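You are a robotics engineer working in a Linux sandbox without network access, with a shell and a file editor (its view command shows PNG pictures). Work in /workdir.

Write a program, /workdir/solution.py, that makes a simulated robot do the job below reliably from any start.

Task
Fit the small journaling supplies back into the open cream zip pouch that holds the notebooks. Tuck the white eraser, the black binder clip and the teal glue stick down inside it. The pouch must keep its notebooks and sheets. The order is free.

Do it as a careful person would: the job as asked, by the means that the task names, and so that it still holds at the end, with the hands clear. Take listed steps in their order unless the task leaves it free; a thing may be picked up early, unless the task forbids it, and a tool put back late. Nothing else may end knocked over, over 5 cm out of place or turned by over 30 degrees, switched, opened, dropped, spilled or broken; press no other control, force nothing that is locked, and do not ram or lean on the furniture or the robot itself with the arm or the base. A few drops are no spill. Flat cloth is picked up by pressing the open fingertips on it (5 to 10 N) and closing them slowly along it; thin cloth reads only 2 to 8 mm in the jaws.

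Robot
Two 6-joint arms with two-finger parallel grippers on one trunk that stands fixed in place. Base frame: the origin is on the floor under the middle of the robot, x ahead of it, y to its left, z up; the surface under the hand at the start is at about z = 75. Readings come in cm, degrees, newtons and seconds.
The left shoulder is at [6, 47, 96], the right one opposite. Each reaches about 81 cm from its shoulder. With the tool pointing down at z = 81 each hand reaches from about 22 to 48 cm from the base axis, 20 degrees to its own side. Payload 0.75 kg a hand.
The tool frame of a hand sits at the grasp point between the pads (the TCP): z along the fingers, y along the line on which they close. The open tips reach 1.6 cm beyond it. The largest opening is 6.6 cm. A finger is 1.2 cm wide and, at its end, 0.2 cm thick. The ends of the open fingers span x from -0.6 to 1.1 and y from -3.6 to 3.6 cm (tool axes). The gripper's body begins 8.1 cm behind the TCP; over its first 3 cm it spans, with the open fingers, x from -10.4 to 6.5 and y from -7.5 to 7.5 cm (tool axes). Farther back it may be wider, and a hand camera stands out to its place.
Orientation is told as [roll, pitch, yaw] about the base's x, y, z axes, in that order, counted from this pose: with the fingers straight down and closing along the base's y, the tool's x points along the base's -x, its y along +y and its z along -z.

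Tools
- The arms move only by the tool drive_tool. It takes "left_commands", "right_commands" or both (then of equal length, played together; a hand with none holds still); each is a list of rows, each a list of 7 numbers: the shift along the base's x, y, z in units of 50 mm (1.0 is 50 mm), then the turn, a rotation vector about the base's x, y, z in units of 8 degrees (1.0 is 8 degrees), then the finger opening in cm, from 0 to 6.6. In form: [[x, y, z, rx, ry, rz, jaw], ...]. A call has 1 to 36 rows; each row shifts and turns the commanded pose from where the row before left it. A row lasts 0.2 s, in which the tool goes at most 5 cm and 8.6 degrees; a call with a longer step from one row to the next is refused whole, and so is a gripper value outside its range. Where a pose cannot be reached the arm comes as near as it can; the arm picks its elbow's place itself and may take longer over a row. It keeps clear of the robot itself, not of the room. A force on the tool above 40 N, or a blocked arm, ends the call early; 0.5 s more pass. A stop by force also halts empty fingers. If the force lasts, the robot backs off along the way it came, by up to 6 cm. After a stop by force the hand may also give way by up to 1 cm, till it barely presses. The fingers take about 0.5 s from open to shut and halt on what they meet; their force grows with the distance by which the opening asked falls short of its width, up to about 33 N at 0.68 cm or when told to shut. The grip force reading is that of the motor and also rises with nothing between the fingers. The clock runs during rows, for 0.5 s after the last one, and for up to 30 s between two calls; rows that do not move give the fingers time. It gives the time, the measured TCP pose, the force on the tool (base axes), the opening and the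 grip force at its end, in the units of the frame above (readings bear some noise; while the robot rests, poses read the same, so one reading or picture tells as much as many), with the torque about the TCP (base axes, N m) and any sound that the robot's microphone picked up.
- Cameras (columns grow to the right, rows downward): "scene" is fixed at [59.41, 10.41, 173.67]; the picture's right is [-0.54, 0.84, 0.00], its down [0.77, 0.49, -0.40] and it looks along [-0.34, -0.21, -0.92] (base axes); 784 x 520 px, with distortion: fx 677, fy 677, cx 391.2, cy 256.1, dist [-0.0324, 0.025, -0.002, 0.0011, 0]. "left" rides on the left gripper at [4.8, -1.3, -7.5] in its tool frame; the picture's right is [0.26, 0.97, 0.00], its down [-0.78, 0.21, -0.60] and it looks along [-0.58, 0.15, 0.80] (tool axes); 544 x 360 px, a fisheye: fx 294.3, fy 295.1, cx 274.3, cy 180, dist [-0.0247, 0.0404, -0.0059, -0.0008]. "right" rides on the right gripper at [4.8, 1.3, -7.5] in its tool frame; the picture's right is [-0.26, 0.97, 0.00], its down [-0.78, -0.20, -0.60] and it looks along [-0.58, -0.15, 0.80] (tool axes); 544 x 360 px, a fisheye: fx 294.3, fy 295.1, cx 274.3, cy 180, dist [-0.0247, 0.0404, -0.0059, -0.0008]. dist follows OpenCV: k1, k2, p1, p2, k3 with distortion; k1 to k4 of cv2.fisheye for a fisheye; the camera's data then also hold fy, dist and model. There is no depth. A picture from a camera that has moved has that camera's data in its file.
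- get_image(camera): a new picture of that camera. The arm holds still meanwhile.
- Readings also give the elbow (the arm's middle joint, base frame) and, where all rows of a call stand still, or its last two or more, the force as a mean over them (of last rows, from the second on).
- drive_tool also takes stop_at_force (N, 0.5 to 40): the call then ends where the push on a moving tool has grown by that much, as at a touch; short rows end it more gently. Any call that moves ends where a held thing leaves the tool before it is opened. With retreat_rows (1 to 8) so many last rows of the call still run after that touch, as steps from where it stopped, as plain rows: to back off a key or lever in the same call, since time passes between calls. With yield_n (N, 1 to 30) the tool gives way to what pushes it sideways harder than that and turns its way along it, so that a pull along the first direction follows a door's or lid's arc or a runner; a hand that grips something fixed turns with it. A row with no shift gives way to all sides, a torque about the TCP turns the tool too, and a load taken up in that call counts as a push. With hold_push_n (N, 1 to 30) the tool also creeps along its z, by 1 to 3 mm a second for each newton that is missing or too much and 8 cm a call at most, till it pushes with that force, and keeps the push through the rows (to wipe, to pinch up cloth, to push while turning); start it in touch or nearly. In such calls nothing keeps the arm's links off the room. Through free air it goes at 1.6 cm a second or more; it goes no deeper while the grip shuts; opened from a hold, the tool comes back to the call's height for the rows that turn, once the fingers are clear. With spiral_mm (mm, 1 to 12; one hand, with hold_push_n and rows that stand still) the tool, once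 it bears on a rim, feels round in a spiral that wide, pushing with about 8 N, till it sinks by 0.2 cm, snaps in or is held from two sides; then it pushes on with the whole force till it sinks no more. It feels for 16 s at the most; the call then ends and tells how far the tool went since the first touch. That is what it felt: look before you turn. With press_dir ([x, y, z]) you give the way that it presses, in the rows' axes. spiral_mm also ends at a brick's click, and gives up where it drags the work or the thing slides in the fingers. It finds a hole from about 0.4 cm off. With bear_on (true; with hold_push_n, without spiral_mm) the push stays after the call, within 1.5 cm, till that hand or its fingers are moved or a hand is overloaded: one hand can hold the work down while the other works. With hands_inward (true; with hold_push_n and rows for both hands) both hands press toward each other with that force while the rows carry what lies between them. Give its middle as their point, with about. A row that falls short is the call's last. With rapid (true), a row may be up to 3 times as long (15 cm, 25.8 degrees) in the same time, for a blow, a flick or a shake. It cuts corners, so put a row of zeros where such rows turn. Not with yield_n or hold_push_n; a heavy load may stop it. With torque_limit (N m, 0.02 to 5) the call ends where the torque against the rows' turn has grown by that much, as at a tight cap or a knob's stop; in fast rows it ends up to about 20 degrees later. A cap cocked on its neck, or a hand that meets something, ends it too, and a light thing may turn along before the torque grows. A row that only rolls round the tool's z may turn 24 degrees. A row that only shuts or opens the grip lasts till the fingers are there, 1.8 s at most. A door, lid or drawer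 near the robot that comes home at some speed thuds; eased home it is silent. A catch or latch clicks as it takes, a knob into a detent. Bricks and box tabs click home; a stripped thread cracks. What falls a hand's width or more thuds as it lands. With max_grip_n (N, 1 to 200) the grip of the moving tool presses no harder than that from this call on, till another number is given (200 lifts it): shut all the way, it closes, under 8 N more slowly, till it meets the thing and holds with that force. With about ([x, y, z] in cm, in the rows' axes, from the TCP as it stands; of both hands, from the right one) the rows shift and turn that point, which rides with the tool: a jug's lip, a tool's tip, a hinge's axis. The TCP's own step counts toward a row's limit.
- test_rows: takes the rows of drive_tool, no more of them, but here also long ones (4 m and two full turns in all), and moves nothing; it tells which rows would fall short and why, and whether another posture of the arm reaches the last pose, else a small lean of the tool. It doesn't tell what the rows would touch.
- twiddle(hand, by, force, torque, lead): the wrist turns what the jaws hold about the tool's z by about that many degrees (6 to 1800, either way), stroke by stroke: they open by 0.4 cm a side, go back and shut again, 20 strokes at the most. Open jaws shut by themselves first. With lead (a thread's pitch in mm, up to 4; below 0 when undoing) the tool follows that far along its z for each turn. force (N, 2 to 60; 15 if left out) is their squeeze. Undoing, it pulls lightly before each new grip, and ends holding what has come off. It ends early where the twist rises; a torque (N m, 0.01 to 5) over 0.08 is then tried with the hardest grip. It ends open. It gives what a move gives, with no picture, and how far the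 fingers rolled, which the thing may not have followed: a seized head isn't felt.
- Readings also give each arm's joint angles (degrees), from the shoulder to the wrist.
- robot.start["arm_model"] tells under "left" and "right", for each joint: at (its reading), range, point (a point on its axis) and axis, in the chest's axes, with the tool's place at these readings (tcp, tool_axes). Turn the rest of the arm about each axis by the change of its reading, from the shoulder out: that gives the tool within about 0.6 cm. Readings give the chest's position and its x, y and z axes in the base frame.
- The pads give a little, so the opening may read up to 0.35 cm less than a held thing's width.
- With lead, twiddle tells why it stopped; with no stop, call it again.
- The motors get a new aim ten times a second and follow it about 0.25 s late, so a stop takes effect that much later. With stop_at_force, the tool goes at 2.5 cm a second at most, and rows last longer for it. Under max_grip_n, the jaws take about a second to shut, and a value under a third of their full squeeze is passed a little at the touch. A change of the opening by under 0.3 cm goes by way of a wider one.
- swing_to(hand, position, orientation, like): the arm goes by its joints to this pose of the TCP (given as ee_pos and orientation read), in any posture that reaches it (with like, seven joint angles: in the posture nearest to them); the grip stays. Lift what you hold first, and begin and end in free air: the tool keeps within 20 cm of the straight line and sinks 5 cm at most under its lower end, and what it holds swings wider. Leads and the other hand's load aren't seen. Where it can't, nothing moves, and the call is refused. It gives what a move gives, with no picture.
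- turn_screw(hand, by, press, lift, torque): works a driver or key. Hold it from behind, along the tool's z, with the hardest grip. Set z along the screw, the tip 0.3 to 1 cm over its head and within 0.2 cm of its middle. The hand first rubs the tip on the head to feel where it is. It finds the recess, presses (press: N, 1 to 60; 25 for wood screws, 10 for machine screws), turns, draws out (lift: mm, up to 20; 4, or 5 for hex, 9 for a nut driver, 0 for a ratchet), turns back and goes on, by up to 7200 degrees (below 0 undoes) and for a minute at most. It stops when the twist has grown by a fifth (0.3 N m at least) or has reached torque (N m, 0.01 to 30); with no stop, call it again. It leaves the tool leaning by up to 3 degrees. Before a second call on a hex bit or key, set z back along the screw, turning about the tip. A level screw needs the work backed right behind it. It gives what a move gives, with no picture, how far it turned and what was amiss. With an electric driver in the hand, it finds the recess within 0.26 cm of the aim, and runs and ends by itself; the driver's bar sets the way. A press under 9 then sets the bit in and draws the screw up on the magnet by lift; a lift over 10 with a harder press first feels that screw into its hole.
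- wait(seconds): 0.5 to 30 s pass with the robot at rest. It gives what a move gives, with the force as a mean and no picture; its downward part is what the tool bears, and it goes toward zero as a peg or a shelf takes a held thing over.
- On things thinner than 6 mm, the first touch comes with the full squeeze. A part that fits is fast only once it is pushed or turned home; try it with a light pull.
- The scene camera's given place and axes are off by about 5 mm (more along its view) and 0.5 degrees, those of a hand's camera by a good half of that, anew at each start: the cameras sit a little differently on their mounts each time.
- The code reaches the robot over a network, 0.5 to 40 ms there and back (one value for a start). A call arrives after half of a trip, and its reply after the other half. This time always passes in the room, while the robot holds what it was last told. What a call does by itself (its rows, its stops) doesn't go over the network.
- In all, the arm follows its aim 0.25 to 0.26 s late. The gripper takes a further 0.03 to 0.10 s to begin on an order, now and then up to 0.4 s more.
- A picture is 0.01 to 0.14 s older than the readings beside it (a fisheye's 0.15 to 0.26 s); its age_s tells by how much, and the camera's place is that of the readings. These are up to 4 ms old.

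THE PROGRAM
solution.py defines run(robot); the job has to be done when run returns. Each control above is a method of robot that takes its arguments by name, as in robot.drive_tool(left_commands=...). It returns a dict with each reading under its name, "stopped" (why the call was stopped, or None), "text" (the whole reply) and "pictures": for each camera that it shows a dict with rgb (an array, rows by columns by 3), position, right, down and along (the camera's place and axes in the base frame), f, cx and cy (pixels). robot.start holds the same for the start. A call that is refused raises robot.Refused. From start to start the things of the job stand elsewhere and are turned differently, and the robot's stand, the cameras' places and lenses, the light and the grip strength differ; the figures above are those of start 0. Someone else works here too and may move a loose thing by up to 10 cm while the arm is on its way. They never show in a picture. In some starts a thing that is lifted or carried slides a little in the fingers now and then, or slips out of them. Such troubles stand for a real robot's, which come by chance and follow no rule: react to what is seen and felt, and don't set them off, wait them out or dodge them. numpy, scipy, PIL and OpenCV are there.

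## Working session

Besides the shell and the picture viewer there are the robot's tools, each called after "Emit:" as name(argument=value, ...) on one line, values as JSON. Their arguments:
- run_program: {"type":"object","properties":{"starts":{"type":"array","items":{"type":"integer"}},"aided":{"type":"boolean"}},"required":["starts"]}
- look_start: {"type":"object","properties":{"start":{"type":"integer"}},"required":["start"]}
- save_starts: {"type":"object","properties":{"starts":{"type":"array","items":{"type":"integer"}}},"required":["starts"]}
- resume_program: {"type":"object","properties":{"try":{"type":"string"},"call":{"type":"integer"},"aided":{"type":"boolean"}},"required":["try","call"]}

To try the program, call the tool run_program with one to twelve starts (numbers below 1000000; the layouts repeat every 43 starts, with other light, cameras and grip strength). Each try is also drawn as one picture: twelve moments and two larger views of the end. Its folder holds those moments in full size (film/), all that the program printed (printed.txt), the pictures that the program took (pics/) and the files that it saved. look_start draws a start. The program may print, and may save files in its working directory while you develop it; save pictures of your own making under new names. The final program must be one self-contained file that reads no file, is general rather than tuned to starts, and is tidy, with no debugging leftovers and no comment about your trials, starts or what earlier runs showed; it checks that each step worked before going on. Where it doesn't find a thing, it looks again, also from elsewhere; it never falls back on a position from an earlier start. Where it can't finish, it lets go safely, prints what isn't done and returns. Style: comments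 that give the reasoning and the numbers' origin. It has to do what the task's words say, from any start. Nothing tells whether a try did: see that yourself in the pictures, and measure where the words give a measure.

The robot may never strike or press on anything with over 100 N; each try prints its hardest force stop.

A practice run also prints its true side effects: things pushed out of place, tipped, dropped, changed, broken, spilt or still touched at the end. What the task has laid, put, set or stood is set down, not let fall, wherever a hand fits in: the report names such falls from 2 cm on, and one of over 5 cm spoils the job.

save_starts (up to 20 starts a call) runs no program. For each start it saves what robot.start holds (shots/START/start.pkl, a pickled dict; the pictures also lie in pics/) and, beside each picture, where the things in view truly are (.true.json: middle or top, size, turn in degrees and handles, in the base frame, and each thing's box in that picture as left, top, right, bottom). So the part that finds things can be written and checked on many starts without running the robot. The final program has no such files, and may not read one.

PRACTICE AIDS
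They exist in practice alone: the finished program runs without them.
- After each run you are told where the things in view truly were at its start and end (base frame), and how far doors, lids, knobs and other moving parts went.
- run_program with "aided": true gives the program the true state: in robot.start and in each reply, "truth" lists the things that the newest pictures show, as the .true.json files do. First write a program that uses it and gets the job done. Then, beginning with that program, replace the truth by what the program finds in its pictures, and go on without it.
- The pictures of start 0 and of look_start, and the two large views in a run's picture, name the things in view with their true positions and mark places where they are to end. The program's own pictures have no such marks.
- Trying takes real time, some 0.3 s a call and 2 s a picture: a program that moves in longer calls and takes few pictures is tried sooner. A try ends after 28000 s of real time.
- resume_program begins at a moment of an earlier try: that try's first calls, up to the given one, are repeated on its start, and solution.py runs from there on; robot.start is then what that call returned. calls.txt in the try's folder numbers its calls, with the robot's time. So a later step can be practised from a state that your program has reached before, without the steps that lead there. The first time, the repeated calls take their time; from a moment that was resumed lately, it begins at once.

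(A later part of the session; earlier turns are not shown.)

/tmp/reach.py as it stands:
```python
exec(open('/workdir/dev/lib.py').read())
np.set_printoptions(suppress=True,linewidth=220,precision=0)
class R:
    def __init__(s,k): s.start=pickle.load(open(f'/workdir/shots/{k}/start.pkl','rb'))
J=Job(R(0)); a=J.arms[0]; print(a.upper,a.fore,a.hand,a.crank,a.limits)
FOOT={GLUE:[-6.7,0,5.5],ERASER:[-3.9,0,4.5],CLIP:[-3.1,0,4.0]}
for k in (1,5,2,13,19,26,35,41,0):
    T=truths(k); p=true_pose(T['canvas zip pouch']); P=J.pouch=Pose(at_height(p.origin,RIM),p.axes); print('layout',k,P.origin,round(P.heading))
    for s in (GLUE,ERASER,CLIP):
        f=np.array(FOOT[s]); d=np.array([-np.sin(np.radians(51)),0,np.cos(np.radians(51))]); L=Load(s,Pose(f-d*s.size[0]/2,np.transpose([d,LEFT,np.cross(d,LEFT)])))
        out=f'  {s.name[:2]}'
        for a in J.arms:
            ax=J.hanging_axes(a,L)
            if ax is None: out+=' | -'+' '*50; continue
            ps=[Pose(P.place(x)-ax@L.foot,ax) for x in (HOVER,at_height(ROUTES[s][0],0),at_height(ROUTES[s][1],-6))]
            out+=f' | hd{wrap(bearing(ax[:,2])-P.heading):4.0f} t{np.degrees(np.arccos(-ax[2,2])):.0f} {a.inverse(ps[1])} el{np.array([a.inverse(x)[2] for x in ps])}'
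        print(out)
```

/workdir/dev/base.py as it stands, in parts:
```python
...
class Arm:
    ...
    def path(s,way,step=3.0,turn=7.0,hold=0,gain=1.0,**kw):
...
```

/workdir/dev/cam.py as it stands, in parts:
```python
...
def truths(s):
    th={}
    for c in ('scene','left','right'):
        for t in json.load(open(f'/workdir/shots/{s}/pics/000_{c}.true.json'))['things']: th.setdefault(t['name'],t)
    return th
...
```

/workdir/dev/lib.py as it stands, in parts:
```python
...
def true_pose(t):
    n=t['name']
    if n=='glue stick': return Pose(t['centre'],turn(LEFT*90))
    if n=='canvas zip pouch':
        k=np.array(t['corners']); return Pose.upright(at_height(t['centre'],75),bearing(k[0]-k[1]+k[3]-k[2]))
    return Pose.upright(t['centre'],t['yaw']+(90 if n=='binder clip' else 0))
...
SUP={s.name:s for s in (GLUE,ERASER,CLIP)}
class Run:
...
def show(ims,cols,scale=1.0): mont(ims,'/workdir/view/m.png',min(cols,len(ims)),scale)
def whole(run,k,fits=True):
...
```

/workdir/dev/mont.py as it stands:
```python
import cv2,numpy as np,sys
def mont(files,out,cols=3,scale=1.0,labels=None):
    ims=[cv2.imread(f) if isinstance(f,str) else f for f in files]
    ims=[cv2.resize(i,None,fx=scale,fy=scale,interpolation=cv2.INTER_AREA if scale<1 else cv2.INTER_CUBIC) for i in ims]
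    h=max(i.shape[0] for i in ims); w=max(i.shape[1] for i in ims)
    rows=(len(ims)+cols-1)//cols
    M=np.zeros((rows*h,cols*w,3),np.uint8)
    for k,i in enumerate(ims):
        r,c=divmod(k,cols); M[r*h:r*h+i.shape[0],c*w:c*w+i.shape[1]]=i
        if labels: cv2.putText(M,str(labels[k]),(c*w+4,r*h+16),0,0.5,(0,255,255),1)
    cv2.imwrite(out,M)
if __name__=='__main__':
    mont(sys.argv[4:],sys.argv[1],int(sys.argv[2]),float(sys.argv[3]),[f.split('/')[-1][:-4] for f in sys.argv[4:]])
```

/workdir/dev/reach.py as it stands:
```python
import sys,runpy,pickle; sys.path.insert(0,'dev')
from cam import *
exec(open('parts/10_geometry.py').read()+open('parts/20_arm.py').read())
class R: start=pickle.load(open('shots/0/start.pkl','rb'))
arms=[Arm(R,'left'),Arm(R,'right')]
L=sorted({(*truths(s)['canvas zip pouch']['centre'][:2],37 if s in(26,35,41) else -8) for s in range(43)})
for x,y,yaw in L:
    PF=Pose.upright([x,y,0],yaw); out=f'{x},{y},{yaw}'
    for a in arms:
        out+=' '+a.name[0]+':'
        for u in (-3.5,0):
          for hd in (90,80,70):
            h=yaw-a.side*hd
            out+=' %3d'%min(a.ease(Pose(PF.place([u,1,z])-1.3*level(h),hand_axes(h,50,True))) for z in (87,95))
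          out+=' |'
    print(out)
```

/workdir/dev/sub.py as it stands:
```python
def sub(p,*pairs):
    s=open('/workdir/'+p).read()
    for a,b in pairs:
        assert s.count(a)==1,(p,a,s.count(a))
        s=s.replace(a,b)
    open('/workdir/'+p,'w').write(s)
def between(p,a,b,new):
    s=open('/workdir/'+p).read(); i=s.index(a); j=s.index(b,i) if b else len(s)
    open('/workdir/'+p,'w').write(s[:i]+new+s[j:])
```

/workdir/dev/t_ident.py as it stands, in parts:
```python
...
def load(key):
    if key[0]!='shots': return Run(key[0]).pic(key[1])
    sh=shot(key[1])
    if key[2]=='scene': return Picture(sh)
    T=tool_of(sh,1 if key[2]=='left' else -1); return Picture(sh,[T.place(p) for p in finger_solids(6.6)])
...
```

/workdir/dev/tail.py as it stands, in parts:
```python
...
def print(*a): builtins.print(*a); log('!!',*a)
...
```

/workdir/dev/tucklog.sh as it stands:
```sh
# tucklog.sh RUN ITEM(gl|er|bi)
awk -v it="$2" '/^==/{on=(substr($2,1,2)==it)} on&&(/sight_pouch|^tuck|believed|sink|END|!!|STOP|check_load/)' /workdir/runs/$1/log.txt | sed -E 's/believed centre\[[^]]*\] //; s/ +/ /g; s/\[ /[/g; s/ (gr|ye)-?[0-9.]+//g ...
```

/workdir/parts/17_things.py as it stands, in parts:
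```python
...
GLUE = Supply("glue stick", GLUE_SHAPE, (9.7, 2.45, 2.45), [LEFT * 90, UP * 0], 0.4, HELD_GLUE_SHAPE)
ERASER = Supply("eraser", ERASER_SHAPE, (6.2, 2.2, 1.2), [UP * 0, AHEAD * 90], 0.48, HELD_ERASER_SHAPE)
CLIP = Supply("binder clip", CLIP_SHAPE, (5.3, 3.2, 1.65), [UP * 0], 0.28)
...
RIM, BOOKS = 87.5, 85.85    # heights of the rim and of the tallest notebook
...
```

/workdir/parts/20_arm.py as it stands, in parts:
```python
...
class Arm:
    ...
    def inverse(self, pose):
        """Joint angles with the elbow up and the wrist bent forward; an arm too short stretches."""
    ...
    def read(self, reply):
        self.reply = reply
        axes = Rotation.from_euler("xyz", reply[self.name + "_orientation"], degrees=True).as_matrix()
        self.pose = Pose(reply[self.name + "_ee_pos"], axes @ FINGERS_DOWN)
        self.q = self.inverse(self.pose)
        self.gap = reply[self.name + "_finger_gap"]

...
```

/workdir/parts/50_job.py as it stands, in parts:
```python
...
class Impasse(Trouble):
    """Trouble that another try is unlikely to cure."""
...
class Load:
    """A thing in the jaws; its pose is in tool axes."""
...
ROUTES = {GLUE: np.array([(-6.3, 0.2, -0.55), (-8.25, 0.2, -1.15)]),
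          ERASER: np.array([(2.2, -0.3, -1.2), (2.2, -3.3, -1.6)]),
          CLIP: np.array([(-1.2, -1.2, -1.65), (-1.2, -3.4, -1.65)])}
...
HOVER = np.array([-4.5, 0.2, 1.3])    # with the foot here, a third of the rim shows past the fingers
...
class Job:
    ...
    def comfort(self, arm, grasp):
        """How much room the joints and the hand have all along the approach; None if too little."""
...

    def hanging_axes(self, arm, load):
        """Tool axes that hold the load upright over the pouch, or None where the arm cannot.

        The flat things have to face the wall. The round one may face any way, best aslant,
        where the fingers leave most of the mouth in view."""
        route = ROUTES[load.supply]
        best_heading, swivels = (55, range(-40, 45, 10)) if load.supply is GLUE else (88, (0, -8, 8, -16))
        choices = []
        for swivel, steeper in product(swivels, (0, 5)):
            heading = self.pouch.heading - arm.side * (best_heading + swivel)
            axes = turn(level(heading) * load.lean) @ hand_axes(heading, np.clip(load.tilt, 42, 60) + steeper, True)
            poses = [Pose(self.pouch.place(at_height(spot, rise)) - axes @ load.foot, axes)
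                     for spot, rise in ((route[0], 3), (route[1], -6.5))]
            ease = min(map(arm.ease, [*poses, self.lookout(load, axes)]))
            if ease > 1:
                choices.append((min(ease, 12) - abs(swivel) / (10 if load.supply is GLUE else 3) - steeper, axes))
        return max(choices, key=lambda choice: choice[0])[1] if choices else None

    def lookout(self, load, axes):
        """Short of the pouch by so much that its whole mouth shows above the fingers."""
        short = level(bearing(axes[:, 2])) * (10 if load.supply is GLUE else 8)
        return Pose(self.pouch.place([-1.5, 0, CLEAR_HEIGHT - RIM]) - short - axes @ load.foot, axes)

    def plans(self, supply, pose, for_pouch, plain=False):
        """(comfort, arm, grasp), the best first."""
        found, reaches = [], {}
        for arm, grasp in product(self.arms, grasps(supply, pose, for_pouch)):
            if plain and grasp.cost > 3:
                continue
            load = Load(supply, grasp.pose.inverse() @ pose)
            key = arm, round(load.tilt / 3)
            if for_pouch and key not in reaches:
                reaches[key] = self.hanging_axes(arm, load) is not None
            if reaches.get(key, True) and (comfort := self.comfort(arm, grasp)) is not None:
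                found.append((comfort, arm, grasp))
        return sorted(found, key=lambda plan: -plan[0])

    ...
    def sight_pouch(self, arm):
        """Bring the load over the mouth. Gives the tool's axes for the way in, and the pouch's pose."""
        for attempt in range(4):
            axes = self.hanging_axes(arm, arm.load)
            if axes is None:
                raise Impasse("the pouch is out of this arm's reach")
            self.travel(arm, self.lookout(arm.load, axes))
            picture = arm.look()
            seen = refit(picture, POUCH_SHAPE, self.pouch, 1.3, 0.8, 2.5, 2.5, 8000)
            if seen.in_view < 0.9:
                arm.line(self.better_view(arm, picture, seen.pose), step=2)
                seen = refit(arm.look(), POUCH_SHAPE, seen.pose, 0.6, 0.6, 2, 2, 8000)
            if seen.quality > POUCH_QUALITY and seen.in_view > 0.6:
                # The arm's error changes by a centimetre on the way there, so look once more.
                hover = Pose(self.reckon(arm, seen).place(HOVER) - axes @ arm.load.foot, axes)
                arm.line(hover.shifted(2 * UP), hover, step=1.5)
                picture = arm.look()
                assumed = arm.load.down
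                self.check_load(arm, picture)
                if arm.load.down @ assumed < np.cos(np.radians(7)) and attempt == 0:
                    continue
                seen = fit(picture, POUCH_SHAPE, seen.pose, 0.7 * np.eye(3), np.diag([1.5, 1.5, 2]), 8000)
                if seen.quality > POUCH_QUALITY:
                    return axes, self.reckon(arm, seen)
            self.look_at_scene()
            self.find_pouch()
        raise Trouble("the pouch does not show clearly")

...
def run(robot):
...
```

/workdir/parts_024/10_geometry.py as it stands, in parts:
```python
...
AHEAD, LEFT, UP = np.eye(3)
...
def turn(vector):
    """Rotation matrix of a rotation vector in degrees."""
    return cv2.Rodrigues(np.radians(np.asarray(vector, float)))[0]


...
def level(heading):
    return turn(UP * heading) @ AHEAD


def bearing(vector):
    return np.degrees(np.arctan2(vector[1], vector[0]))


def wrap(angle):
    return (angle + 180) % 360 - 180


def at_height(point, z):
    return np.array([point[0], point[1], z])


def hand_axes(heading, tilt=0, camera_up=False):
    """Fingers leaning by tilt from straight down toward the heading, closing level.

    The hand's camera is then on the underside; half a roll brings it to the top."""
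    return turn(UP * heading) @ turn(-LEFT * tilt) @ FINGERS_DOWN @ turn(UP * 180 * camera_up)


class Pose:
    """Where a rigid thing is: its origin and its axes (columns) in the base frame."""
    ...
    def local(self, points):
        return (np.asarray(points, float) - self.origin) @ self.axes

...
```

```bash
cd /workdir && OMP_NUM_THREADS=1 python /tmp/reach.py; for r in 025_start21 025_start29; do echo "=== $r"; grep -v cand runs/$r/log.txt | cut -c1-190 | grep -v "^   believed" | head -90; done
```

```text
30.58646923069088 29.997366551082443 19.971747544969617 11.23070940818289 [[-175. -104.    2. -175. -105. -175.]
 [ 175.   70.  178.  175.  126.  175.]]
layout 1 [67. -6. 88.] -8
  gl | hd -45 t56 [ 40.  56.  35.  18.  35. 158.] el[11. 35. 52.] | hd  65 t51 [ 32.  45.  54.  32.  38. 137.] el[44. 54. 65.]
  er | -                                                   | -                                                  
  bi | -                                                   | hd  72 t51 [ 26.  57.  37.  40.  49. 125.] el[49. 37. 49.]
layout 5 [ 67. -16.  88.] -8
  gl | -                                                   | hd  65 t51 [ 23.  34.  73.  47.  37. 116.] el[66. 73. 83.]
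  er | -                                                   | hd  72 t51 [ 16.  57.  36.  44.  57. 117.] el[67. 36. 49.]
  bi | -                                                   | hd  80 t51 [ 15.  51.  49.  50.  59. 103.] el[60. 49. 57.]
layout 2 [62. -0. 88.] -8
  gl | hd -55 t51 [ 37.  41.  60.  35.  36. 134.] el[50. 60. 71.] | hd  65 t51 [ 40.  42.  59.  26.  32. 146.] el[51. 59. 69.]
  er | -                                                   | hd  72 t56 [ 30.  58.  37.  43.  43. 125.] el[63. 37. 52.]
  bi | -                                                   | hd  80 t51 [ 31.  55.  41.  43.  50. 120.] el[50. 41. 53.]
layout 13 [62. -6. 88.] -8
  gl | hd -55 t51 [ 41.  51.  42.  26.  41. 146.] el[26. 42. 57.] | hd  75 t51 [ 33.  38.  66.  44.  39. 119.] el[59. 66. 76.]
  er | -                                                   | hd  72 t51 [ 27.  53.  44.  40.  47. 124.] el[67. 44. 57.]
  bi | -                                                   | hd  88 t51 [ 25.  53.  45.  49.  58. 107.] el[55. 45. 55.]
layout 19 [62.  4. 88.] -8
  gl | hd -55 t51 [ 33.  35.  71.  43.  35. 123.] el[64. 71. 81.] | hd  65 t51 [ 44.  52.  40.  17.  39. 158.] el[27. 40. 54.]
  er | -                                                   | -                                                  
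  bi | hd -72 t51 [ 28.  58.  36.  46.  59. 113.] el[57. 36. 35.] | hd  72 t56 [ 36.  56.  41.  41.  37. 128.] el[49. 41. 53.]
layout 26 [58. 29. 88.] 37
  gl | hd -35 t51 [ 35.  13. 107. -64.  32. -95.] el[105. 107. 112.] | -                                                  
  er | hd -88 t51 [ 5. 25. 95. 63. 38. 90.] el[107.  95.  92.] | -                                                  
  bi | hd -88 t51 [  9.  23. 101.  68.  34.  87.] el[108. 101.  99.] | -                                                  
layout 35 [58. 36. 88.] 37
  gl | hd -35 t51 [ 25.   7. 115. -66.  23. -97.] el[112. 115. 121.] | -                                                  
  er | hd -88 t51 [-4. 25. 95. 63. 46. 84.] el[109.  95.  93.] | -                                                  
  bi | hd -88 t51 [ -1.  22. 102.  67.  41.  81.] el[110. 102. 101.] | -                                                  
layout 41 [41. 47. 88.] 37
  gl | hd -65 t51 [-13. -28. 151.  69.  33.  86.] el[147. 151. 161.] | -                                                  
  er | hd -88 t51 [-28.   2. 129.  64.  58.  60.] el[141. 129. 130.] | -                                                  
  bi | hd -88 t51 [-25.  -1. 136.  67.  55.  57.] el[142. 136. 138.] | -                                                  
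layout 0 [ 57. -16.  88.] -8
  gl | -                                                   | hd  65 t51 [ 28.  18. 100.  58.  27. 106.] el[ 95. 100. 108.]
  er | -                                                   | hd  88 t51 [16. 40. 67. 55. 59. 92.] el[86. 67. 75.]
  bi | -                                                   | hd  88 t51 [17. 34. 81. 58. 55. 85.] el[87. 81. 86.]
=== 025_start21
== glue stick t=0
  003_scene sharpened gl q0.61 r0.63 v1.00 d[-0.  -1.  -1.6] w[ 0. -0. -0.]
  located [36.3 14.2 79.8] 0
take left hd0 tilt50 open6.6 cost0.0 comfort35 q[ 65.  25. 118. -80.  45. -50.]
  009_left take gl q0.77 r0.79 v1.00 d[-1.3 -0.2  1.5] w[-1. -2.  2.]
  011_left take gl q0.74 r0.76 v1.00 d[ 0.1 -0.1 -0.2] w[ 2. -0. -0.]
  013_left take gl q0.75 r0.74 v1.00 d[ 0.1 -0.2 -0.2] w[ 1. -0. -0.]
  taken gap 2.15 foot[-6.6  0.   5.6] tilt50
  021_left sight_pouch ca q0.64 r0.00 v0.63 d[ 1.5  0.4 -0.2] w[ 2. -0. -2.]
  023_left sight_pouch ca q0.69 r0.00 v0.80 d[-0.7  0.2 -0.5] w[ 1.  0. -2.]
  025_left check_load foot[-6.7 -0.1  5.4] tilt51 lean2
  025_left sight_pouch ca q0.63 r0.00 v0.40 d[0.8 0.3 0.9] w[-0.  1.  2.]
tuck left q[ 40.  63.  18.  14.  44. 162.] tilt51 foot[-6.7 -0.1  5.4]
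  true pouch [67.1 -5.5  0. ] -8
STOP 30 stopped in row 1 (left hand): the force on the tool passed its limit at 40 N (the readings are from after the stop); the commanded pose is now the measured one
   sink False
!! glue stick: it meets something in the mouth
STOP 33 stopped in row 3 (left hand): the force on the tool passed its limit at 40 N (the readings are from after the stop); the commanded pose is now the measured one
!! glue stick: the arm was stopped on its way
STOP 36 stopped in row 2 (left hand): the force on the tool passed its limit at 40 N (the readings are from after the stop); the commanded pose is now the measured one
!! glue stick: the arm was stopped on its way
STOP 39 stopped in row 2 (left hand): the force on the tool passed its limit at 40 N (the readings are from after the stop); the commanded pose is now the measured one
!! glue stick: the arm was stopped on its way
  043_left sight_pouch ca q0.67 r0.00 v0.60 d[ 1.4  0.3 -0. ] w[ 1. -1. -2.]
  045_left sight_pouch ca q0.69 r0.00 v0.82 d[-0.7  0.2 -0.9] w[ 0. -0. -1.]
  047_left check_load foot[-6.8 -0.3  5.5] tilt51 lean1
  047_left sight_pouch ca q0.59 r0.00 v0.42 d[0.8 0.3 0.7] w[ 0. -0.  2.]
tuck left q[ 41.  65.  18.  11.  42. 163.] tilt51 foot[-6.8 -0.3  5.5]
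STOP 48 stopped in row 3 (left hand): the force on the tool passed its limit at 40 N (the readings are from after the stop); the commanded pose is now the measured one
STOP 50 stopped in row 3 (left hand): the force on the tool passed its limit at 40 N (the readings are from after the stop); the commanded pose is now the measured one
STOP 51 stopped in row 4 (left hand): the force on the tool passed its limit at 40 N (the readings are from after the stop); the commanded pose is now the measured one
STOP 55 stopped in row 1 (left hand): the force on the tool passed its limit at 40 N (the readings are from after the stop); the commanded pose is now the measured one
   sink False
!! glue stick: it meets something in the mouth
STOP 58 stopped in row 3 (left hand): the force on the tool passed its limit at 40 N (the readings are from after the stop); the commanded pose is now the measured one
!! glue stick: the arm was stopped on its way
set_down [37. 14. 85.]
   sink False
== eraser t=102.7
  075_scene find_pouch ca q0.56 r0.00 v1.00 d[ 0.   0.2 -0. ] w[ 0. -0.  0.]
  075_scene sharpened gl q0.62 r0.63 v1.00 d[ 0.  -1.  -3.4] w[ 0. -0. -0.]
  075_scene sharpened er q0.64 r0.54 v1.00 d[ 0.6 -1.2 -0. ] w[0. 0. 4.]
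  located [ 31.4 -15.3  75.6] -72
take right hd-72 tilt38 open6.0 cost0.0 comfort35 q[ 66.  50.  77. -24.  84. 148.]
  081_right take er q0.67 r0.75 v1.00 d[-0.5  0.8  0.2] w[-0.  1.  1.]
  083_right take er q0.64 r0.74 v1.00 d[ 0.1  0.1 -0.1] w[-0. -0. -0.]
  085_right take er q0.50 r0.05 v1.00 d[-0.1  0.1  0.1] w[ 0.  0. -1.]
   sink False
  taken gap 2.08 foot[-3.7 -0.   4.2] tilt51
!! eraser: the pouch is out of this arm's reach
!! eraser: the pouch is out of this arm's reach
set_down [ 31. -12.  77.]
   sink False
== binder clip t=148.1
  109_scene find_pouch ca q0.56 r0.00 v1.00 d[ 0. -0.  0.] w[-0.  0.  0.]
  109_scene sharpened er q0.64 r0.53 v1.00 d[ 0.1 -2.2 -0. ] w[0. 0. 5.]
  109_scene sharpened bi q0.36 r0.74 v1.00 d[1.1 0.5 0. ] w[0. 0. 5.]
  located [ 23.8 -29.5  75.8] -155
take right hd-169 tilt38 open6.6 cost7.0 comfort18 q[  33.   34.  113.   14.   70. -167.]
  115_right take bi q0.58 r0.92 v1.00 d[-0.8 -0.8  0.1] w[-1.  2. -2.]
  117_right take bi q0.52 r0.89 v1.00 d[0.  0.  0.1] w[-0. -0. -0.]
  119_right take bi q0.51 r0.79 v1.00 d[ 0.1 -0.  -0.1] w[ 0. -0. -2.]
   sink False
  taken gap 3.1 foot[-2.9  0.   3.8] tilt51
  132_right sight_pouch ca q0.64 r0.00 v0.78 d[1.3 0.1 0.3] w[ 2.  3. -3.]
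  134_right sight_pouch ca q0.60 r0.00 v1.00 d[0.1 0.2 0.7] w[ 0. -1. -0.]
  136_right check_load foot[-3.   0.1  4. ] tilt50 lean1
  136_right sight_pouch ca q0.56 r0.00 v0.39 d[-0.6 -0.2 -0.7] w[-0.  0.  0.]
tuck right q[ 29.  49.  50.  42.  44. 122.] tilt50 foot[-3.   0.1  4. ]
   sink False
   hop
   sink True
   sink True
   gone False 3.14
   sink poke
   hop
   sink True
  END gl[-32.2  16.7  79.8] t0 [75.0, 84.7] | er[-33.2 -13.4  75.6] t0 [75.0, 76.2] | bi[-1.8 -3.1 77.7] t89 [74.6, 80.8] [67.1, -5.9, 80.8]
  218_scene find_pouch ca q0.43 r0.00 v1.00 d[-0.3 -0.4 -0. ] w[ 0.  0. -0.]
== glue stick t=279.1
  223_scene find_pouch ca q0.42 r0.00 v1.00 d[-0. -0. -0.] w[0. 0. 0.]
  223_scene sharpened gl q0.62 r0.64 v1.00 d[-0.  -1.  -1.5] w[ 0.  0. -0.]
  located [36.4 14.2 79.8] 0
take left hd0 tilt50 open6.6 cost0.0 comfort35 q[ 65.  25. 118. -80.  45. -50.]
  229_left take gl q0.76 r0.78 v1.00 d[-1.2 -0.2  1.4] w[-3. -2.  2.]
  231_left take gl q0.76 r0.80 v1.00 d[-0.  -0.2 -0.1] w[-1. -0. -0.]
  233_left take gl q0.78 r0.78 v1.00 d[ 0.  -0.1 -0.2] w[-0.  0. -0.]
  taken gap 2.08 foot[-6.9 -0.   5.4] tilt51
  240_left sight_pouch ca q0.51 r0.00 v0.58 d[0.3 0.9 0.7] w[-0. -2. -2.]
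  242_left sight_pouch ca q0.45 r0.00 v0.73 d[-0.4  0.4 -0.7] w[ 1. -0. -1.]
=== 025_start29
== glue stick t=0
  003_scene sharpened gl q0.57 r0.71 v1.00 d[ 0.   0.9 -0.1] w[ 0.  0. -0.]
  located [30.5 21.  79.8] 0
take left hd60 tilt50 open6.6 cost0.0 comfort35 q[ 67.  33. 102. -38.  82. -35.]
  009_left take gl q0.75 r0.87 v1.00 d[-0.6 -0.8  0.9] w[-3.  1.  1.]
  011_left take gl q0.78 r0.80 v1.00 d[-0.  -0.1 -0. ] w[ 0. -0.  0.]
  013_left take gl q0.79 r0.81 v1.00 d[ 0.  -0.1 -0. ] w[-1.  0. -0.]
  taken gap 2.07 foot[-6.6 -0.   5.7] tilt50
  020_left sight_pouch ca q0.66 r0.00 v0.65 d[-0.2 -1.7 -0.1] w[ 1.  1. -2.]
  022_left sight_pouch ca q0.62 r0.00 v1.00 d[ 0.  -0.2 -0.3] w[-0.  1. -1.]
  024_left check_load foot[-6.7 -0.1  5.7] tilt50 lean-1
  024_left sight_pouch ca q0.64 r0.00 v0.42 d[ 0.4 -0.1  0.2] w[-0.  0.  1.]
tuck left q[ 40.  64.  17.  14.  45. 163.] tilt50 foot[-6.7 -0.1  5.7]
  true pouch [67.1 -5.5  0. ] -8
STOP 26 stopped in row 4 (left hand): the force on the tool passed its limit at 40 N (the readings are from after the stop); the commanded pose is now the measured one
STOP 29 stopped in row 1 (left hand): the force on the tool passed its limit at 40 N (the readings are from after the stop); the commanded pose is now the measured one
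   sink False
!! glue stick: it meets something in the mouth
  034_left sight_pouch ca q0.66 r0.00 v0.53 d[-0.8 -1.4  0.5] w[ 1.  1. -1.]
  036_left sight_pouch ca q0.63 r0.00 v1.00 d[ 0.3 -0.2 -0.5] w[-0.  1. -1.]
  038_left check_load foot[-6.7 -0.3  5.6] tilt51 lean-2
  038_left sight_pouch ca q0.62 r0.00 v0.41 d[ 0.7 -0.1 -0.6] w[0. 1. 1.]
tuck left q[ 39.  67.  11.  14.  48. 164.] tilt51 foot[-6.7 -0.3  5.6]
STOP 42 stopped in row 1 (left hand): the force on the tool passed its limit at 40 N (the readings are from after the stop); the commanded pose is now the measured one
   sink False
!! glue stick: it meets something in the mouth
STOP 45 stopped in row 3 (left hand): the force on the tool passed its limit at 40 N (the readings are from after the stop); the commanded pose is now the measured one
!! glue stick: the arm was stopped on its way
  050_left sight_pouch ca q0.66 r0.00 v0.57 d[-0.6 -1.6  0. ] w[-0.  0. -1.]
  052_left sight_pouch ca q0.62 r0.00 v1.00 d[ 0.1 -0.2 -0.5] w[-1.  1. -0.]
  054_left check_load foot[-6.8 -0.2  5.6] tilt51 lean-1
  054_left sight_pouch ca q0.63 r0.00 v0.42 d[ 0.5  0.3 -0.5] w[0. 1. 1.]
tuck left q[ 39.  68.  11.  15.  47. 164.] tilt51 foot[-6.8 -0.2  5.6]
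STOP 56 stopped in row 4 (left hand): the force on the tool passed its limit at 40 N (the readings are from after the stop); the commanded pose is now the measured one
   sink True
   sink False
   hop
   sink True
   sink True
   gone True 1.15
  END gl[-8.3 -0.1 80.5] t1 [75.6, 85.4] | er[-33.1 -10.4  75.6] t0 [75.0, 76.2] | bi[-38.  -22.2  75.8] t0 [75.0, 76.7] [66.9, -5.4, 80.6]
  109_scene find_pouch ca q0.53 r0.00 v1.00 d[-0.2 -0.1 -0. ] w[ 0. -0.  0.]
== eraser t=121.3
  111_scene find_pouch ca q0.53 r0.00 v1.00 d[-0.1  0.  -0. ] w[ 0.  0. -0.]
  111_scene sharpened er q0.64 r0.62 v1.00 d[ 2.2 -1.   0. ] w[0. 0. 3.]
  located [32.9 -9.7 75.6] 68
  plan_move False 15.0 s
!! eraser: no hand can get at it
== eraser t=128.9
  116_scene find_pouch ca q0.54 r0.00 v1.00 d[0.1 0.  0. ] w[-0. -0. -0.]
  116_scene sharpened er q0.64 r0.60 v1.00 d[ 1.9 -1.  -0. ] w[0. 0. 4.]
  located [33.  -9.7 75.6] 67
  plan_move False 15.7 s
!! eraser: no hand can get at it
== binder clip t=154.0
  121_scene find_pouch ca q0.53 r0.00 v1.00 d[-0.  -0.  -0.1] w[-0. -0. -0.]
  121_scene sharpened er q0.64 r0.61 v1.00 d[-2.2  0.4 -0. ] w[0. 0. 4.]
  121_scene sharpened bi q0.40 r0.76 v1.00 d[-0.3  2.4 -0. ] w[0. 0. 5.]
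  located [ 26.7 -20.8  75.8] -60
  plan_move True 3.2 s
take right hd120 tilt15 open6.6 cost1.8 comfort33 q[ 46.  22. 127.  29.  31. -99.]
  127_right take bi q0.32 r0.06 v0.90 d[ 0.9 -1.2  0.4] w[-1. -0.  3.]
  129_right take bi q0.03 r-0.10 v1.00 d[ 0.1 -0.1 -0. ] w[-1. -0. -0.]
!! binder clip: it is no longer where it was
== binder clip t=192.7
  132_scene find_pouch ca q0.54 r0.00 v1.00 d[0.1 0.  0. ] w[0. 0. 0.]
  132_scene sharpened bi q0.39 r0.80 v1.00 d[ 0.1  2.4 -0. ] w[0. 0. 4.]
  located [ 31.6 -29.5  75.8] -57
take right hd-57 tilt32 open6.6 cost3.0 comfort32 q[ 57.  27. 123. -39.  51. 144.]
  138_right take bi q0.59 r0.90 v1.00 d[ 2.4 -3.9 -0.7] w[-4.  6. -2.]
!! binder clip: it is no longer where it was
== binder clip t=209.5
  141_scene find_pouch ca q0.53 r0.00 v1.00 d[-0.1  0.   0. ] w[-0. -0. -0.]
  141_scene sharpened bi q0.38 r0.80 v1.00 d[ 0.1  1.9 -0. ] w[0. 0. 5.]
  located [ 31.5 -29.5  75.8] -60
take right hd-60 tilt38 open6.6 cost0.0 comfort20 q[ 59.  31. 120. -40.  57. 149.]
  147_right take bi q0.58 r0.82 v1.00 d[ 2.6 -3.9 -0.8] w[-3.  7.  2.]
!! binder clip: it is no longer where it was
== binder clip t=228.7
  150_scene find_pouch ca q0.53 r0.00 v1.00 d[-0.  0. -0.] w[-0.  0.  0.]
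  150_scene sharpened er q0.64 r0.61 v1.00 d[2.2 0.6 0. ] w[0. 0. 4.]
  150_scene sharpened bi q0.40 r0.79 v1.00 d[0.8 1.2 0. ] w[0. 0. 6.]
  located [ 31.6 -29.5  75.8] -59
  plan_move True 3.1 s
take right hd121 tilt15 open6.6 cost1.8 comfort33 q[  28.   20.  130.   28.   34. -116.]
  156_right take bi q0.42 r0.36 v0.92 d[ 0.6 -1.   0.5] w[1. 1. 1.]
  158_right take bi q0.37 r0.13 v0.96 d[ 0.5 -0.  -0.2] w[-1.  1.  0.]
  160_right take bi q0.34 r0.50 v1.00 d[0.2 0.2 0.1] w[ 0.  1. -0.]
   sink False
  taken gap 3.1 foot[ 4.7 -0.  -0.2] tilt-105
```

```bash
cd /workdir && cp -r parts parts_025 && cat dev/sub.py && python - <<'EOF'
exec(open('/workdir/dev/sub.py').read())
between('parts/50_job.py','    def hanging_axes(self, arm, load):','    def lookout(self, load, axes):','''    def hanging(self, arm, load):
        """(merit, tool axes) for holding the load over the pouch; None where the arm cannot.

        The round thing has to hang upright but may face any way, best aslant, where the fingers
        leave most of the mouth in view. The flat ones have to face the wall but may slant along
        it, which brings the wrist up to 6 cm nearer. That matters: with the elbow under 30 degrees,
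        friction alone reads as a force stop, and 55 leave room for the arm's own error of 3 cm."""
        entry, spot = ROUTES[load.supply]
        best_heading, swivels, slants, strictness = ((55, range(-40, 45, 10), [0], 0.1) if load.supply is GLUE
                                                     else (88, (0, -8, 8, -16), (0, 6, 12, 18), 0.4))
        inward = self.pouch.axes[:, 1] * np.sign(self.pouch.local(arm.shoulder)[0])
        choices = []
        for swivel, slant, steeper in product(swivels, slants, (0, 5)):
            heading = self.pouch.heading - arm.side * (best_heading + swivel)
            axes = (turn(inward * slant) @ turn(level(heading) * load.lean)
                    @ hand_axes(heading, np.clip(load.tilt, 42, 60) + steeper, True))
            poses = [Pose(self.pouch.place(place) - axes @ load.foot, axes)
                     for place in (HOVER + 2 * UP, at_height(entry, 1), at_height(spot, -6.5))]
            ease = min(map(arm.ease, [*poses, self.lookout(load, axes)]))
            elbow = min(arm.inverse(pose)[2] for pose in poses)
            if ease > 1 and elbow > 32:
                choices.append((min(ease, 12) + min(elbow - 55, 0) / 2 - abs(swivel) * strictness - slant / 4 - steeper, axes))
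        return max(choices, key=lambda choice: choice[0], default=None)

''')
sub('parts/50_job.py',
('''        found, reaches = [], {}
''','''        found, hangings = [], {}
'''),
('''            if for_pouch and key not in reaches:
                reaches[key] = self.hanging_axes(arm, load) is not None
            if reaches.get(key, True) and (comfort := self.comfort(arm, grasp)) is not None:
                found.append((comfort, arm, grasp))
''','''            if key not in hangings:
                hangings[key] = self.hanging(arm, load) if for_pouch else [12]
            if hangings[key] and (comfort := self.comfort(arm, grasp)) is not None:
                found.append((comfort + hangings[key][0] - 12, arm, grasp))
'''),
('''            axes = self.hanging_axes(arm, arm.load)
            if axes is None:
                raise Impasse("the pouch is out of this arm's reach")
''','''            if not (hanging := self.hanging(arm, arm.load)):
                raise Impasse("the pouch is out of this arm's reach")
            axes = hanging[1]
'''))
EOF
cat > /tmp/reach.py <<'EOF'
exec(open('/workdir/dev/lib.py').read())
np.set_printoptions(suppress=True,linewidth=220,precision=0)
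class R:
    def __init__(s,k): s.start=pickle.load(open(f'/workdir/shots/{k}/start.pkl','rb'))
J=Job(R(0)); a=J.arms[0]
FOOT={GLUE:[-6.7,0,5.5],ERASER:[-3.9,0,4.5],CLIP:[-3.1,0,4.0]}
for k in (1,5,2,13,19,28,9,3,26,35,41,0):
    T=truths(k); p=true_pose(T['canvas zip pouch']); P=J.pouch=Pose(at_height(p.origin,RIM),p.axes); print('layout',k,P.origin,round(P.heading))
    for s in (GLUE,ERASER,CLIP):
        f=np.array(FOOT[s]); d=np.array([-np.sin(np.radians(51)),0,np.cos(np.radians(51))]); L=Load(s,Pose(f-d*s.size[0]/2,np.transpose([d,LEFT,np.cross(d,LEFT)])))
        out=f'  {s.name[:2]}'
        for a in J.arms:
            t=time.time(); h=J.hanging(a,L); t=time.time()-t
            if h is None: out+=' | -'+' '*70; continue
            ax=h[1]
            ps=[Pose(P.place(x)-ax@L.foot,ax) for x in (HOVER,at_height(ROUTES[s][0],0),at_height(ROUTES[s][1],-6))]
            out+=f' | m{h[0]:3.0f} y{wrap(bearing(ax[:,1])-P.heading):4.0f} dn{(ax@d)@P.axes*57.3} {a.inverse(ps[1])} el{np.array([a.inverse(x)[2] for x in ps])}'
        print(out)
print(t)
EOF
OMP_NUM_THREADS=1 python /tmp/reach.py
```

```text
def sub(p,*pairs):
    s=open('/workdir/'+p).read()
    for a,b in pairs:
        assert s.count(a)==1,(p,a,s.count(a))
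        s=s.replace(a,b)
    open('/workdir/'+p,'w').write(s)
def between(p,a,b,new):
    s=open('/workdir/'+p).read(); i=s.index(a); j=s.index(b,i) if b else len(s)
    open('/workdir/'+p,'w').write(s[:i]+new+s[j:])
layout 1 [67. -6. 88.] -8
  gl | -                                                                       | m  5 y -55 dn[  0.  -0. -57.] [  41.   43.   58.  -20.   31. -154.] el[50. 58. 68.]
  er | -                                                                       | m -4 y -19 dn[ 18.  -0. -54.] [ 28.  54.  46.  43.  31. 107.] el[69. 46. 58.]
  bi | -                                                                       | m  4 y -11 dn[ 18.   0. -54.] [27. 49. 56. 51. 35. 93.] el[63. 56. 64.]
layout 5 [ 67. -16.  88.] -8
  gl | -                                                                       | m 11 y -25 dn[  0.  -0. -57.] [ 23.  34.  73.  47.  37. 116.] el[66. 73. 83.]
  er | -                                                                       | m  4 y -11 dn[ 18.   0. -54.] [17. 47. 58. 56. 43. 84.] el[79. 58. 65.]
  bi | -                                                                       | m  9 y  -2 dn[ 12.  -0. -56.] [15. 48. 56. 54. 54. 85.] el[66. 56. 63.]
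layout 2 [62. -0. 88.] -8
  gl | m  8 y-145 dn[ -0.  -0. -57.] [ 37.  41.  60.  35.  36. 134.] el[50. 60. 71.] | m  7 y -25 dn[  0.  -0. -57.] [ 40.  42.  59.  26.  32. 146.] el[51. 59. 69.]
  er | -                                                                       | m  1 y -11 dn[ 18.   0. -54.] [ 33.  52.  48.  42.  34. 106.] el[69. 48. 61.]
  bi | m -7 y-161 dn[ 18.   0. -54.] [34. 52. 53. 55. 35. 91.] el[68. 53. 49.] | m  8 y  -2 dn[ 18.  -0. -54.] [33. 48. 57. 48. 37. 94.] el[63. 57. 65.]
layout 13 [62. -6. 88.] -8
  gl | m -1 y-145 dn[  3.  -4. -57.] [ 41.  46.  54.  37.  31. 135.] el[44. 54. 66.] | m 10 y -15 dn[  0.  -0. -57.] [ 33.  38.  66.  44.  39. 119.] el[59. 66. 76.]
  er | -                                                                       | m  6 y  -2 dn[ 18.  -0. -54.] [27. 49. 53. 49. 43. 91.] el[73. 53. 64.]
  bi | -                                                                       | m 10 y  -2 dn[  6.  -0. -57.] [26. 49. 54. 50. 51. 99.] el[62. 54. 63.]
layout 19 [62.  4. 88.] -8
  gl | m 12 y-145 dn[ -0.  -0. -57.] [ 33.  35.  71.  43.  35. 123.] el[64. 71. 81.] | m -4 y -55 dn[  4.   3. -57.] [  52.   49.   48.  -37.   35. -134.] el[40. 48. 58.]
  er | m -6 y-161 dn[ 18.   0. -54.] [28. 51. 52. 57. 41. 87.] el[78. 52. 49.] | m-15 y -11 dn[ 18.   5. -54.] [ 36.  60.  36.  44.  34. 108.] el[60. 36. 52.]
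  bi | m  3 y-169 dn[ 18.   0. -54.] [28. 49. 57. 58. 46. 80.] el[71. 57. 55.] | m  1 y -11 dn[ 18.   0. -54.] [ 38.  53.  49.  38.  29. 112.] el[55. 49. 60.]
layout 28 [57.  4. 88.] -8
  gl | m 11 y-155 dn[ -0.   0. -57.] [ 33.  30.  80.  52.  39. 108.] el[74. 80. 90.] | m  8 y -45 dn[  0.  -0. -57.] [  53.   42.   59.  -24.   32. -150.] el[53. 59. 67.]
  er | m  5 y-178 dn[ 18.  -0. -54.] [28. 48. 54. 54. 54. 79.] el[79. 54. 52.] | m  3 y  -2 dn[ 18.  -0. -54.] [ 38.  53.  46.  39.  38. 107.] el[65. 46. 61.]
  bi | m  9 y-178 dn[ 12.   0. -56.] [29. 46. 59. 55. 55. 82.] el[73. 59. 58.] | m  9 y  -2 dn[ 12.  -0. -56.] [ 39.  48.  56.  44.  37. 106.] el[60. 56. 65.]
layout 9 [57. -0. 88.] -8
  gl | m 11 y-155 dn[ -0.   0. -57.] [ 38.  36.  70.  46.  38. 118.] el[63. 70. 80.] | m 10 y -55 dn[  0.  -0. -57.] [  52.   35.   71.  -39.   32. -129.] el[66. 71. 78.]
  er | m  0 y-161 dn[ 18.   0. -54.] [35. 47. 60. 58. 33. 88.] el[82. 60. 56.] | m  8 y  -2 dn[ 12.  -0. -56.] [ 33.  48.  54.  46.  42. 101.] el[73. 54. 66.]
  bi | m  5 y-170 dn[ 12.  -0. -56.] [35. 48. 57. 53. 45. 92.] el[71. 57. 54.] | m 12 y  -2 dn[  0.  -0. -57.] [ 32.  47.  56.  50.  50. 107.] el[62. 56. 65.]
layout 3 [57. -6. 88.] -8
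  gl | m  8 y-145 dn[ -0.  -0. -57.] [ 45.  40.  62.  27.  31. 145.] el[54. 62. 72.] | m 10 y -15 dn[  0.  -0. -57.] [ 36.  29.  81.  49.  33. 115.] el[76. 81. 89.]
  er | m-19 y-161 dn[ 18.  -0. -54.] [ 39.  55.  44.  46.  35. 103.] el[71. 44. 36.] | m 10 y  -2 dn[  6.  -0. -57.] [27. 45. 59. 51. 49. 99.] el[77. 59. 69.]
  bi | m -3 y-161 dn[ 18.  -0. -54.] [41. 49. 57. 53. 29. 95.] el[71. 57. 53.] | m 12 y  -2 dn[  0.  -0. -57.] [27. 41. 67. 54. 50. 98.] el[73. 67. 74.]
layout 26 [58. 29. 88.] 37
  gl | m 10 y-125 dn[ -0.  -0. -57.] [ 35.  13. 107. -64.  32. -95.] el[105. 107. 112.] | -                                                                      
  er | m 12 y-178 dn[ -0.  -0. -57.] [ 5. 25. 95. 63. 38. 90.] el[107.  95.  92.] | -                                                                      
  bi | m 12 y-178 dn[ -0.  -0. -57.] [  9.  23. 101.  68.  34.  87.] el[108. 101.  99.] | -                                                                      
layout 35 [58. 36. 88.] 37
  gl | m 10 y-125 dn[ -0.  -0. -57.] [ 25.   7. 115. -66.  23. -97.] el[112. 115. 121.] | -                                                                      
  er | m 12 y-178 dn[ -0.   0. -57.] [-4. 25. 95. 63. 46. 84.] el[109.  95.  93.] | -                                                                      
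  bi | m 12 y-178 dn[ -0.   0. -57.] [ -1.  22. 102.  67.  41.  81.] el[110. 102. 101.] | -                                                                      
layout 41 [41. 47. 88.] 37
  gl | m 11 y-155 dn[ -0.  -0. -57.] [-13. -28. 151.  69.  33.  86.] el[147. 151. 161.] | -                                                                      
  er | m 12 y-178 dn[ -0.  -0. -57.] [-28.   2. 129.  64.  58.  60.] el[141. 129. 130.] | -                                                                      
  bi | m 12 y-178 dn[ -0.  -0. -57.] [-25.  -1. 136.  67.  55.  57.] el[142. 136. 138.] | -                                                                      
layout 0 [ 57. -16.  88.] -8
  gl | -                                                                       | m 10 y -25 dn[  0.  -0. -57.] [ 28.  18. 100.  58.  27. 106.] el[ 95. 100. 108.]
  er | -                                                                       | m 12 y  -2 dn[  0.  -0. -57.] [16. 40. 67. 55. 59. 92.] el[86. 67. 75.]
  bi | -                                                                       | m 12 y  -2 dn[  0.  -0. -57.] [17. 34. 81. 58. 55. 85.] el[87. 81. 86.]
0.012007474899291992
```

```bash
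cd /workdir && cat > /tmp/reck.py <<'EOF'
exec(open('/workdir/dev/lib.py').read())
import os
np.set_printoptions(suppress=True,linewidth=220,precision=1)
E=[]
for d in sorted(glob.glob('/workdir/runs/02[1-5]*')):
    try: run=Run(os.path.basename(d))
    except Exception as e: continue
    for f in run.fits:
        r=run.pics.get(f['pic'])
        if r and f['who']=='sight_pouch' and np.allclose(f['shifts'],0.7*np.eye(3)) and r['load'] and 'canvas zip pouch' in r['truth']:
            T=Pose(*r['tool']); L=Load(SUP[r['load'][0]],Pose(*r['load'][1])); foot=T.place(L.foot)
            tp=true_pose(r['truth']['canvas zip pouch']); tp=Pose(at_height(tp.origin,RIM),tp.axes)
            e=foot-tp.place(Pose(*f['pose']).local(foot)); sh=np.array([6,47 if 'left' in f['pic'] else -47,96]); u=(foot-sh)*[1,1,0]; u/=np.linalg.norm(u)
            E.append([e@u,e@np.cross(UP,u),e[2]])
E=np.array(E); print(len(E),E.mean(0),E.std(0),np.percentile(E[:,0],[0,5,25,50,75,95,100]))
EOF
OMP_NUM_THREADS=1 python /tmp/reck.py; sh dev/tucklog.sh 025_start24 bi | cut -c1-170 | head -60; sh dev/tucklog.sh 025_start29 bi | cut -c1-170 | head -40
```

```text
38 [0.  0.  0.6] [0.5 0.5 0.9] [-1.3 -0.9 -0.3  0.1  0.3  0.8  1. ]
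hit> 191_right sight_pouch ca q0.59 r0.00 v0.78 d[0.3 -0.2 -0. ] w[1. 1. 1.]
 193_right sight_pouch ca q0.53 r0.00 v1.00 d[-0.5 -0.4 -0. ] w[0. -0. 1.]
 195_right check_load foot[-3.4 0. 5.1] tilt51 lean0
 195_right sight_pouch ca q0.46 r0.00 v0.37 d[-0.5 -0.1 0.6] w[0. 0. 0.]
tuck right q[30. 45. 58. 45. 46. 113.] tilt51 foot[-3.4 0. 5.1]
 foot[-3.3 1.1 87. ] | bi[-4. 0.2 90.9] t82 [88.1, 93.7] kr-3.5
 foot[-1.1 -1.4 88.2] | bi[-1.6 -2.2 92.1] t81 [89.4, 94.9] kr-3.5
FREE> foot[-1.5 -1.7 84.1] | bi[-1.8 -2.5 88.1] t79 [85.3, 90.9] kr-3.5
!! binder clip: the notebooks are not where they seemed
 231_right sight_pouch ca q0.55 r0.00 v0.75 d[0.1 -0.4 0. ] w[2. 0. 1.]
 233_right sight_pouch ca q0.52 r0.00 v1.00 d[-0.5 -0.3 0.1] w[1. -1. 1.]
 235_right check_load foot[-3.5 0.1 5.1] tilt51 lean-1
 235_right sight_pouch ca q0.51 r0.00 v0.34 d[-0.2 0. 0.2] w[0. -0. 0.]
tuck right q[27. 46. 54. 48. 55. 107.] tilt51 foot[-3.5 0.1 5.1]
 foot[-4. 0.2 88.2] | bi[-4.3 -0.8 91.8] t82 [89.0, 94.5] kr-3.5
 foot[-1.3 -1.1 88.4] | bi[-1.4 -2. 91.9] t83 [89.2, 94.7] kr-3.5
hit> foot[-1.7 -1.5 84.5] | bi[-1.7 -2.3 88.1] t81 [85.3, 90.9] kr-3.5
 foot[-1.9 -1.8 84.6] | bi[-1.9 -2.6 88.3] t80 [85.4, 91.1] kr-3.5
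 foot[-1.3 -2.9 85. ] | bi[-1.6 -3.8 88.6] t83 [85.9, 91.4] kr-3.7
FREE> foot[-1.7 -3.2 83.7] | bi[-1.9 -4.1 87.3] t83 [84.6, 90.1] kr-3.7
FREE> foot[-1.1 -3.2 80.8] | bi[-1.4 -4.1 84.5] t83 [81.7, 87.2] kr-4.8
hit> foot[-0.7 -3.1 82.1] | bi[-1.4 -4.1 84.5] t57 [81.8, 87.2] kr-4.1
hit> foot[-1. -3.4 81.2] | bi[-0.9 -4.4 83.8] t55 [81.0, 86.5] kr-4.5
 END gl[-8.3 -0.3 80.9] t10 [75.9, 86.0] | er[2.5 -3.3 78.6] t99 [75.4, 81.8] | bi[-0.8 -4.4 84. ] t53 [81.3, 86.7] [61.9, -6.0, 80.5]
!! All three are in the pouch.
!! binder clip: it is no longer where it was
!! binder clip: it is no longer where it was
!! binder clip: it is no longer where it was
hit>hit>!! binder clip: it is no longer where it was
!! binder clip: it is no longer where it was
hit>hit>!! binder clip: it is no longer where it was
hit> 275_right sight_pouch ca q0.58 r0.00 v0.61 d[2.4 -1.4 -0.4] w[-0. 2. -4.]
 277_right sight_pouch ca q0.41 r0.00 v1.00 d[-0.2 0.3 1. ] w[1. -0. 0.]
 279_right check_load foot[-2.6 -0. 3.1] tilt52 lean1
 279_right sight_pouch ca q0.41 r0.00 v0.32 d[-1.1 -1.5 -0.9] w[0. 1. 1.]
tuck right q[27. 54. 43. 48. 45. 118.] tilt52 foot[-2.6 -0. 3.1]
 foot[-4.1 1.4 90.4] | bi[-4.3 2.1 95.5] t85 [92.5, 98.4] kr-2.6
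 foot[-1.1 -1.2 88.2] | bi[-1.3 -0.4 93.2] t85 [90.3, 96.1] kr-2.6
hit> foot[-1.7 -1.6 84.7] | bi[-1.4 -0.7 89.6] t83 [86.8, 92.4] kr-2.7
 foot[-1.6 -1.8 84.8] | bi[-1.4 -0.9 89.8] t82 [87.0, 92.7] kr-2.7
 foot[-1.3 -3. 85.1] | bi[-1.5 -2.2 90. ] t84 [87.1, 92.8] kr-2.7
hit> foot[-1.5 -3.2 84.9] | bi[-1.5 -2.4 89.8] t84 [87.0, 92.6] kr-2.5
 foot[-1.4 -3.3 85.1] | bi[-1.5 -2.5 90. ] t84 [87.1, 92.8] kr-2.8
 foot[-1. -3.5 85.7] | bi[-1.2 -2.7 90.7] t84 [87.8, 93.5] kr-2.7
FREE> foot[-1.1 -3.7 84.3] | bi[-1.2 -2.9 89.2] t84 [86.3, 92.0] kr-2.2
FREE> foot[-0.9 -3.7 82.9] | bi[-1. -2.9 87.8] t84 [85.0, 90.7] kr-1.8
 END gl[-8.2 -0.2 80.6] t3 [75.7, 85.6] | er[-33.1 -10.4 75.6] t0 [75.0, 76.2] | bi[0.5 -15. 75.2] t166 [73.7, 76.7] [67.0, -5.5, 80.5]
!! binder clip: it went down outside the pouch
!! binder clip: it is no longer where it was
hit>STOP 390 stopped in row 2 (right hand): the held thing left the tool; the commanded pose is now the measured one
!! binder clip: it slipped out of the fingers
!! binder clip: no hand can get at it
!! Not in the pouch: eraser, binder clip.
```

```bash
cd /workdir && cat > /tmp/v.py <<'EOF'
exec(open('/workdir/dev/lib.py').read())
ims=[]
for n,ks in (('025_start29',['275_right','277_right','279_right']),('025_start24',['191_right','193_right','195_right'])):
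    run=Run(n)
    for k in ks: ims.append(whole(run,k))
show(ims,3,1.2)
EOF
python /tmp/v.py
```

```text
(no output)
```

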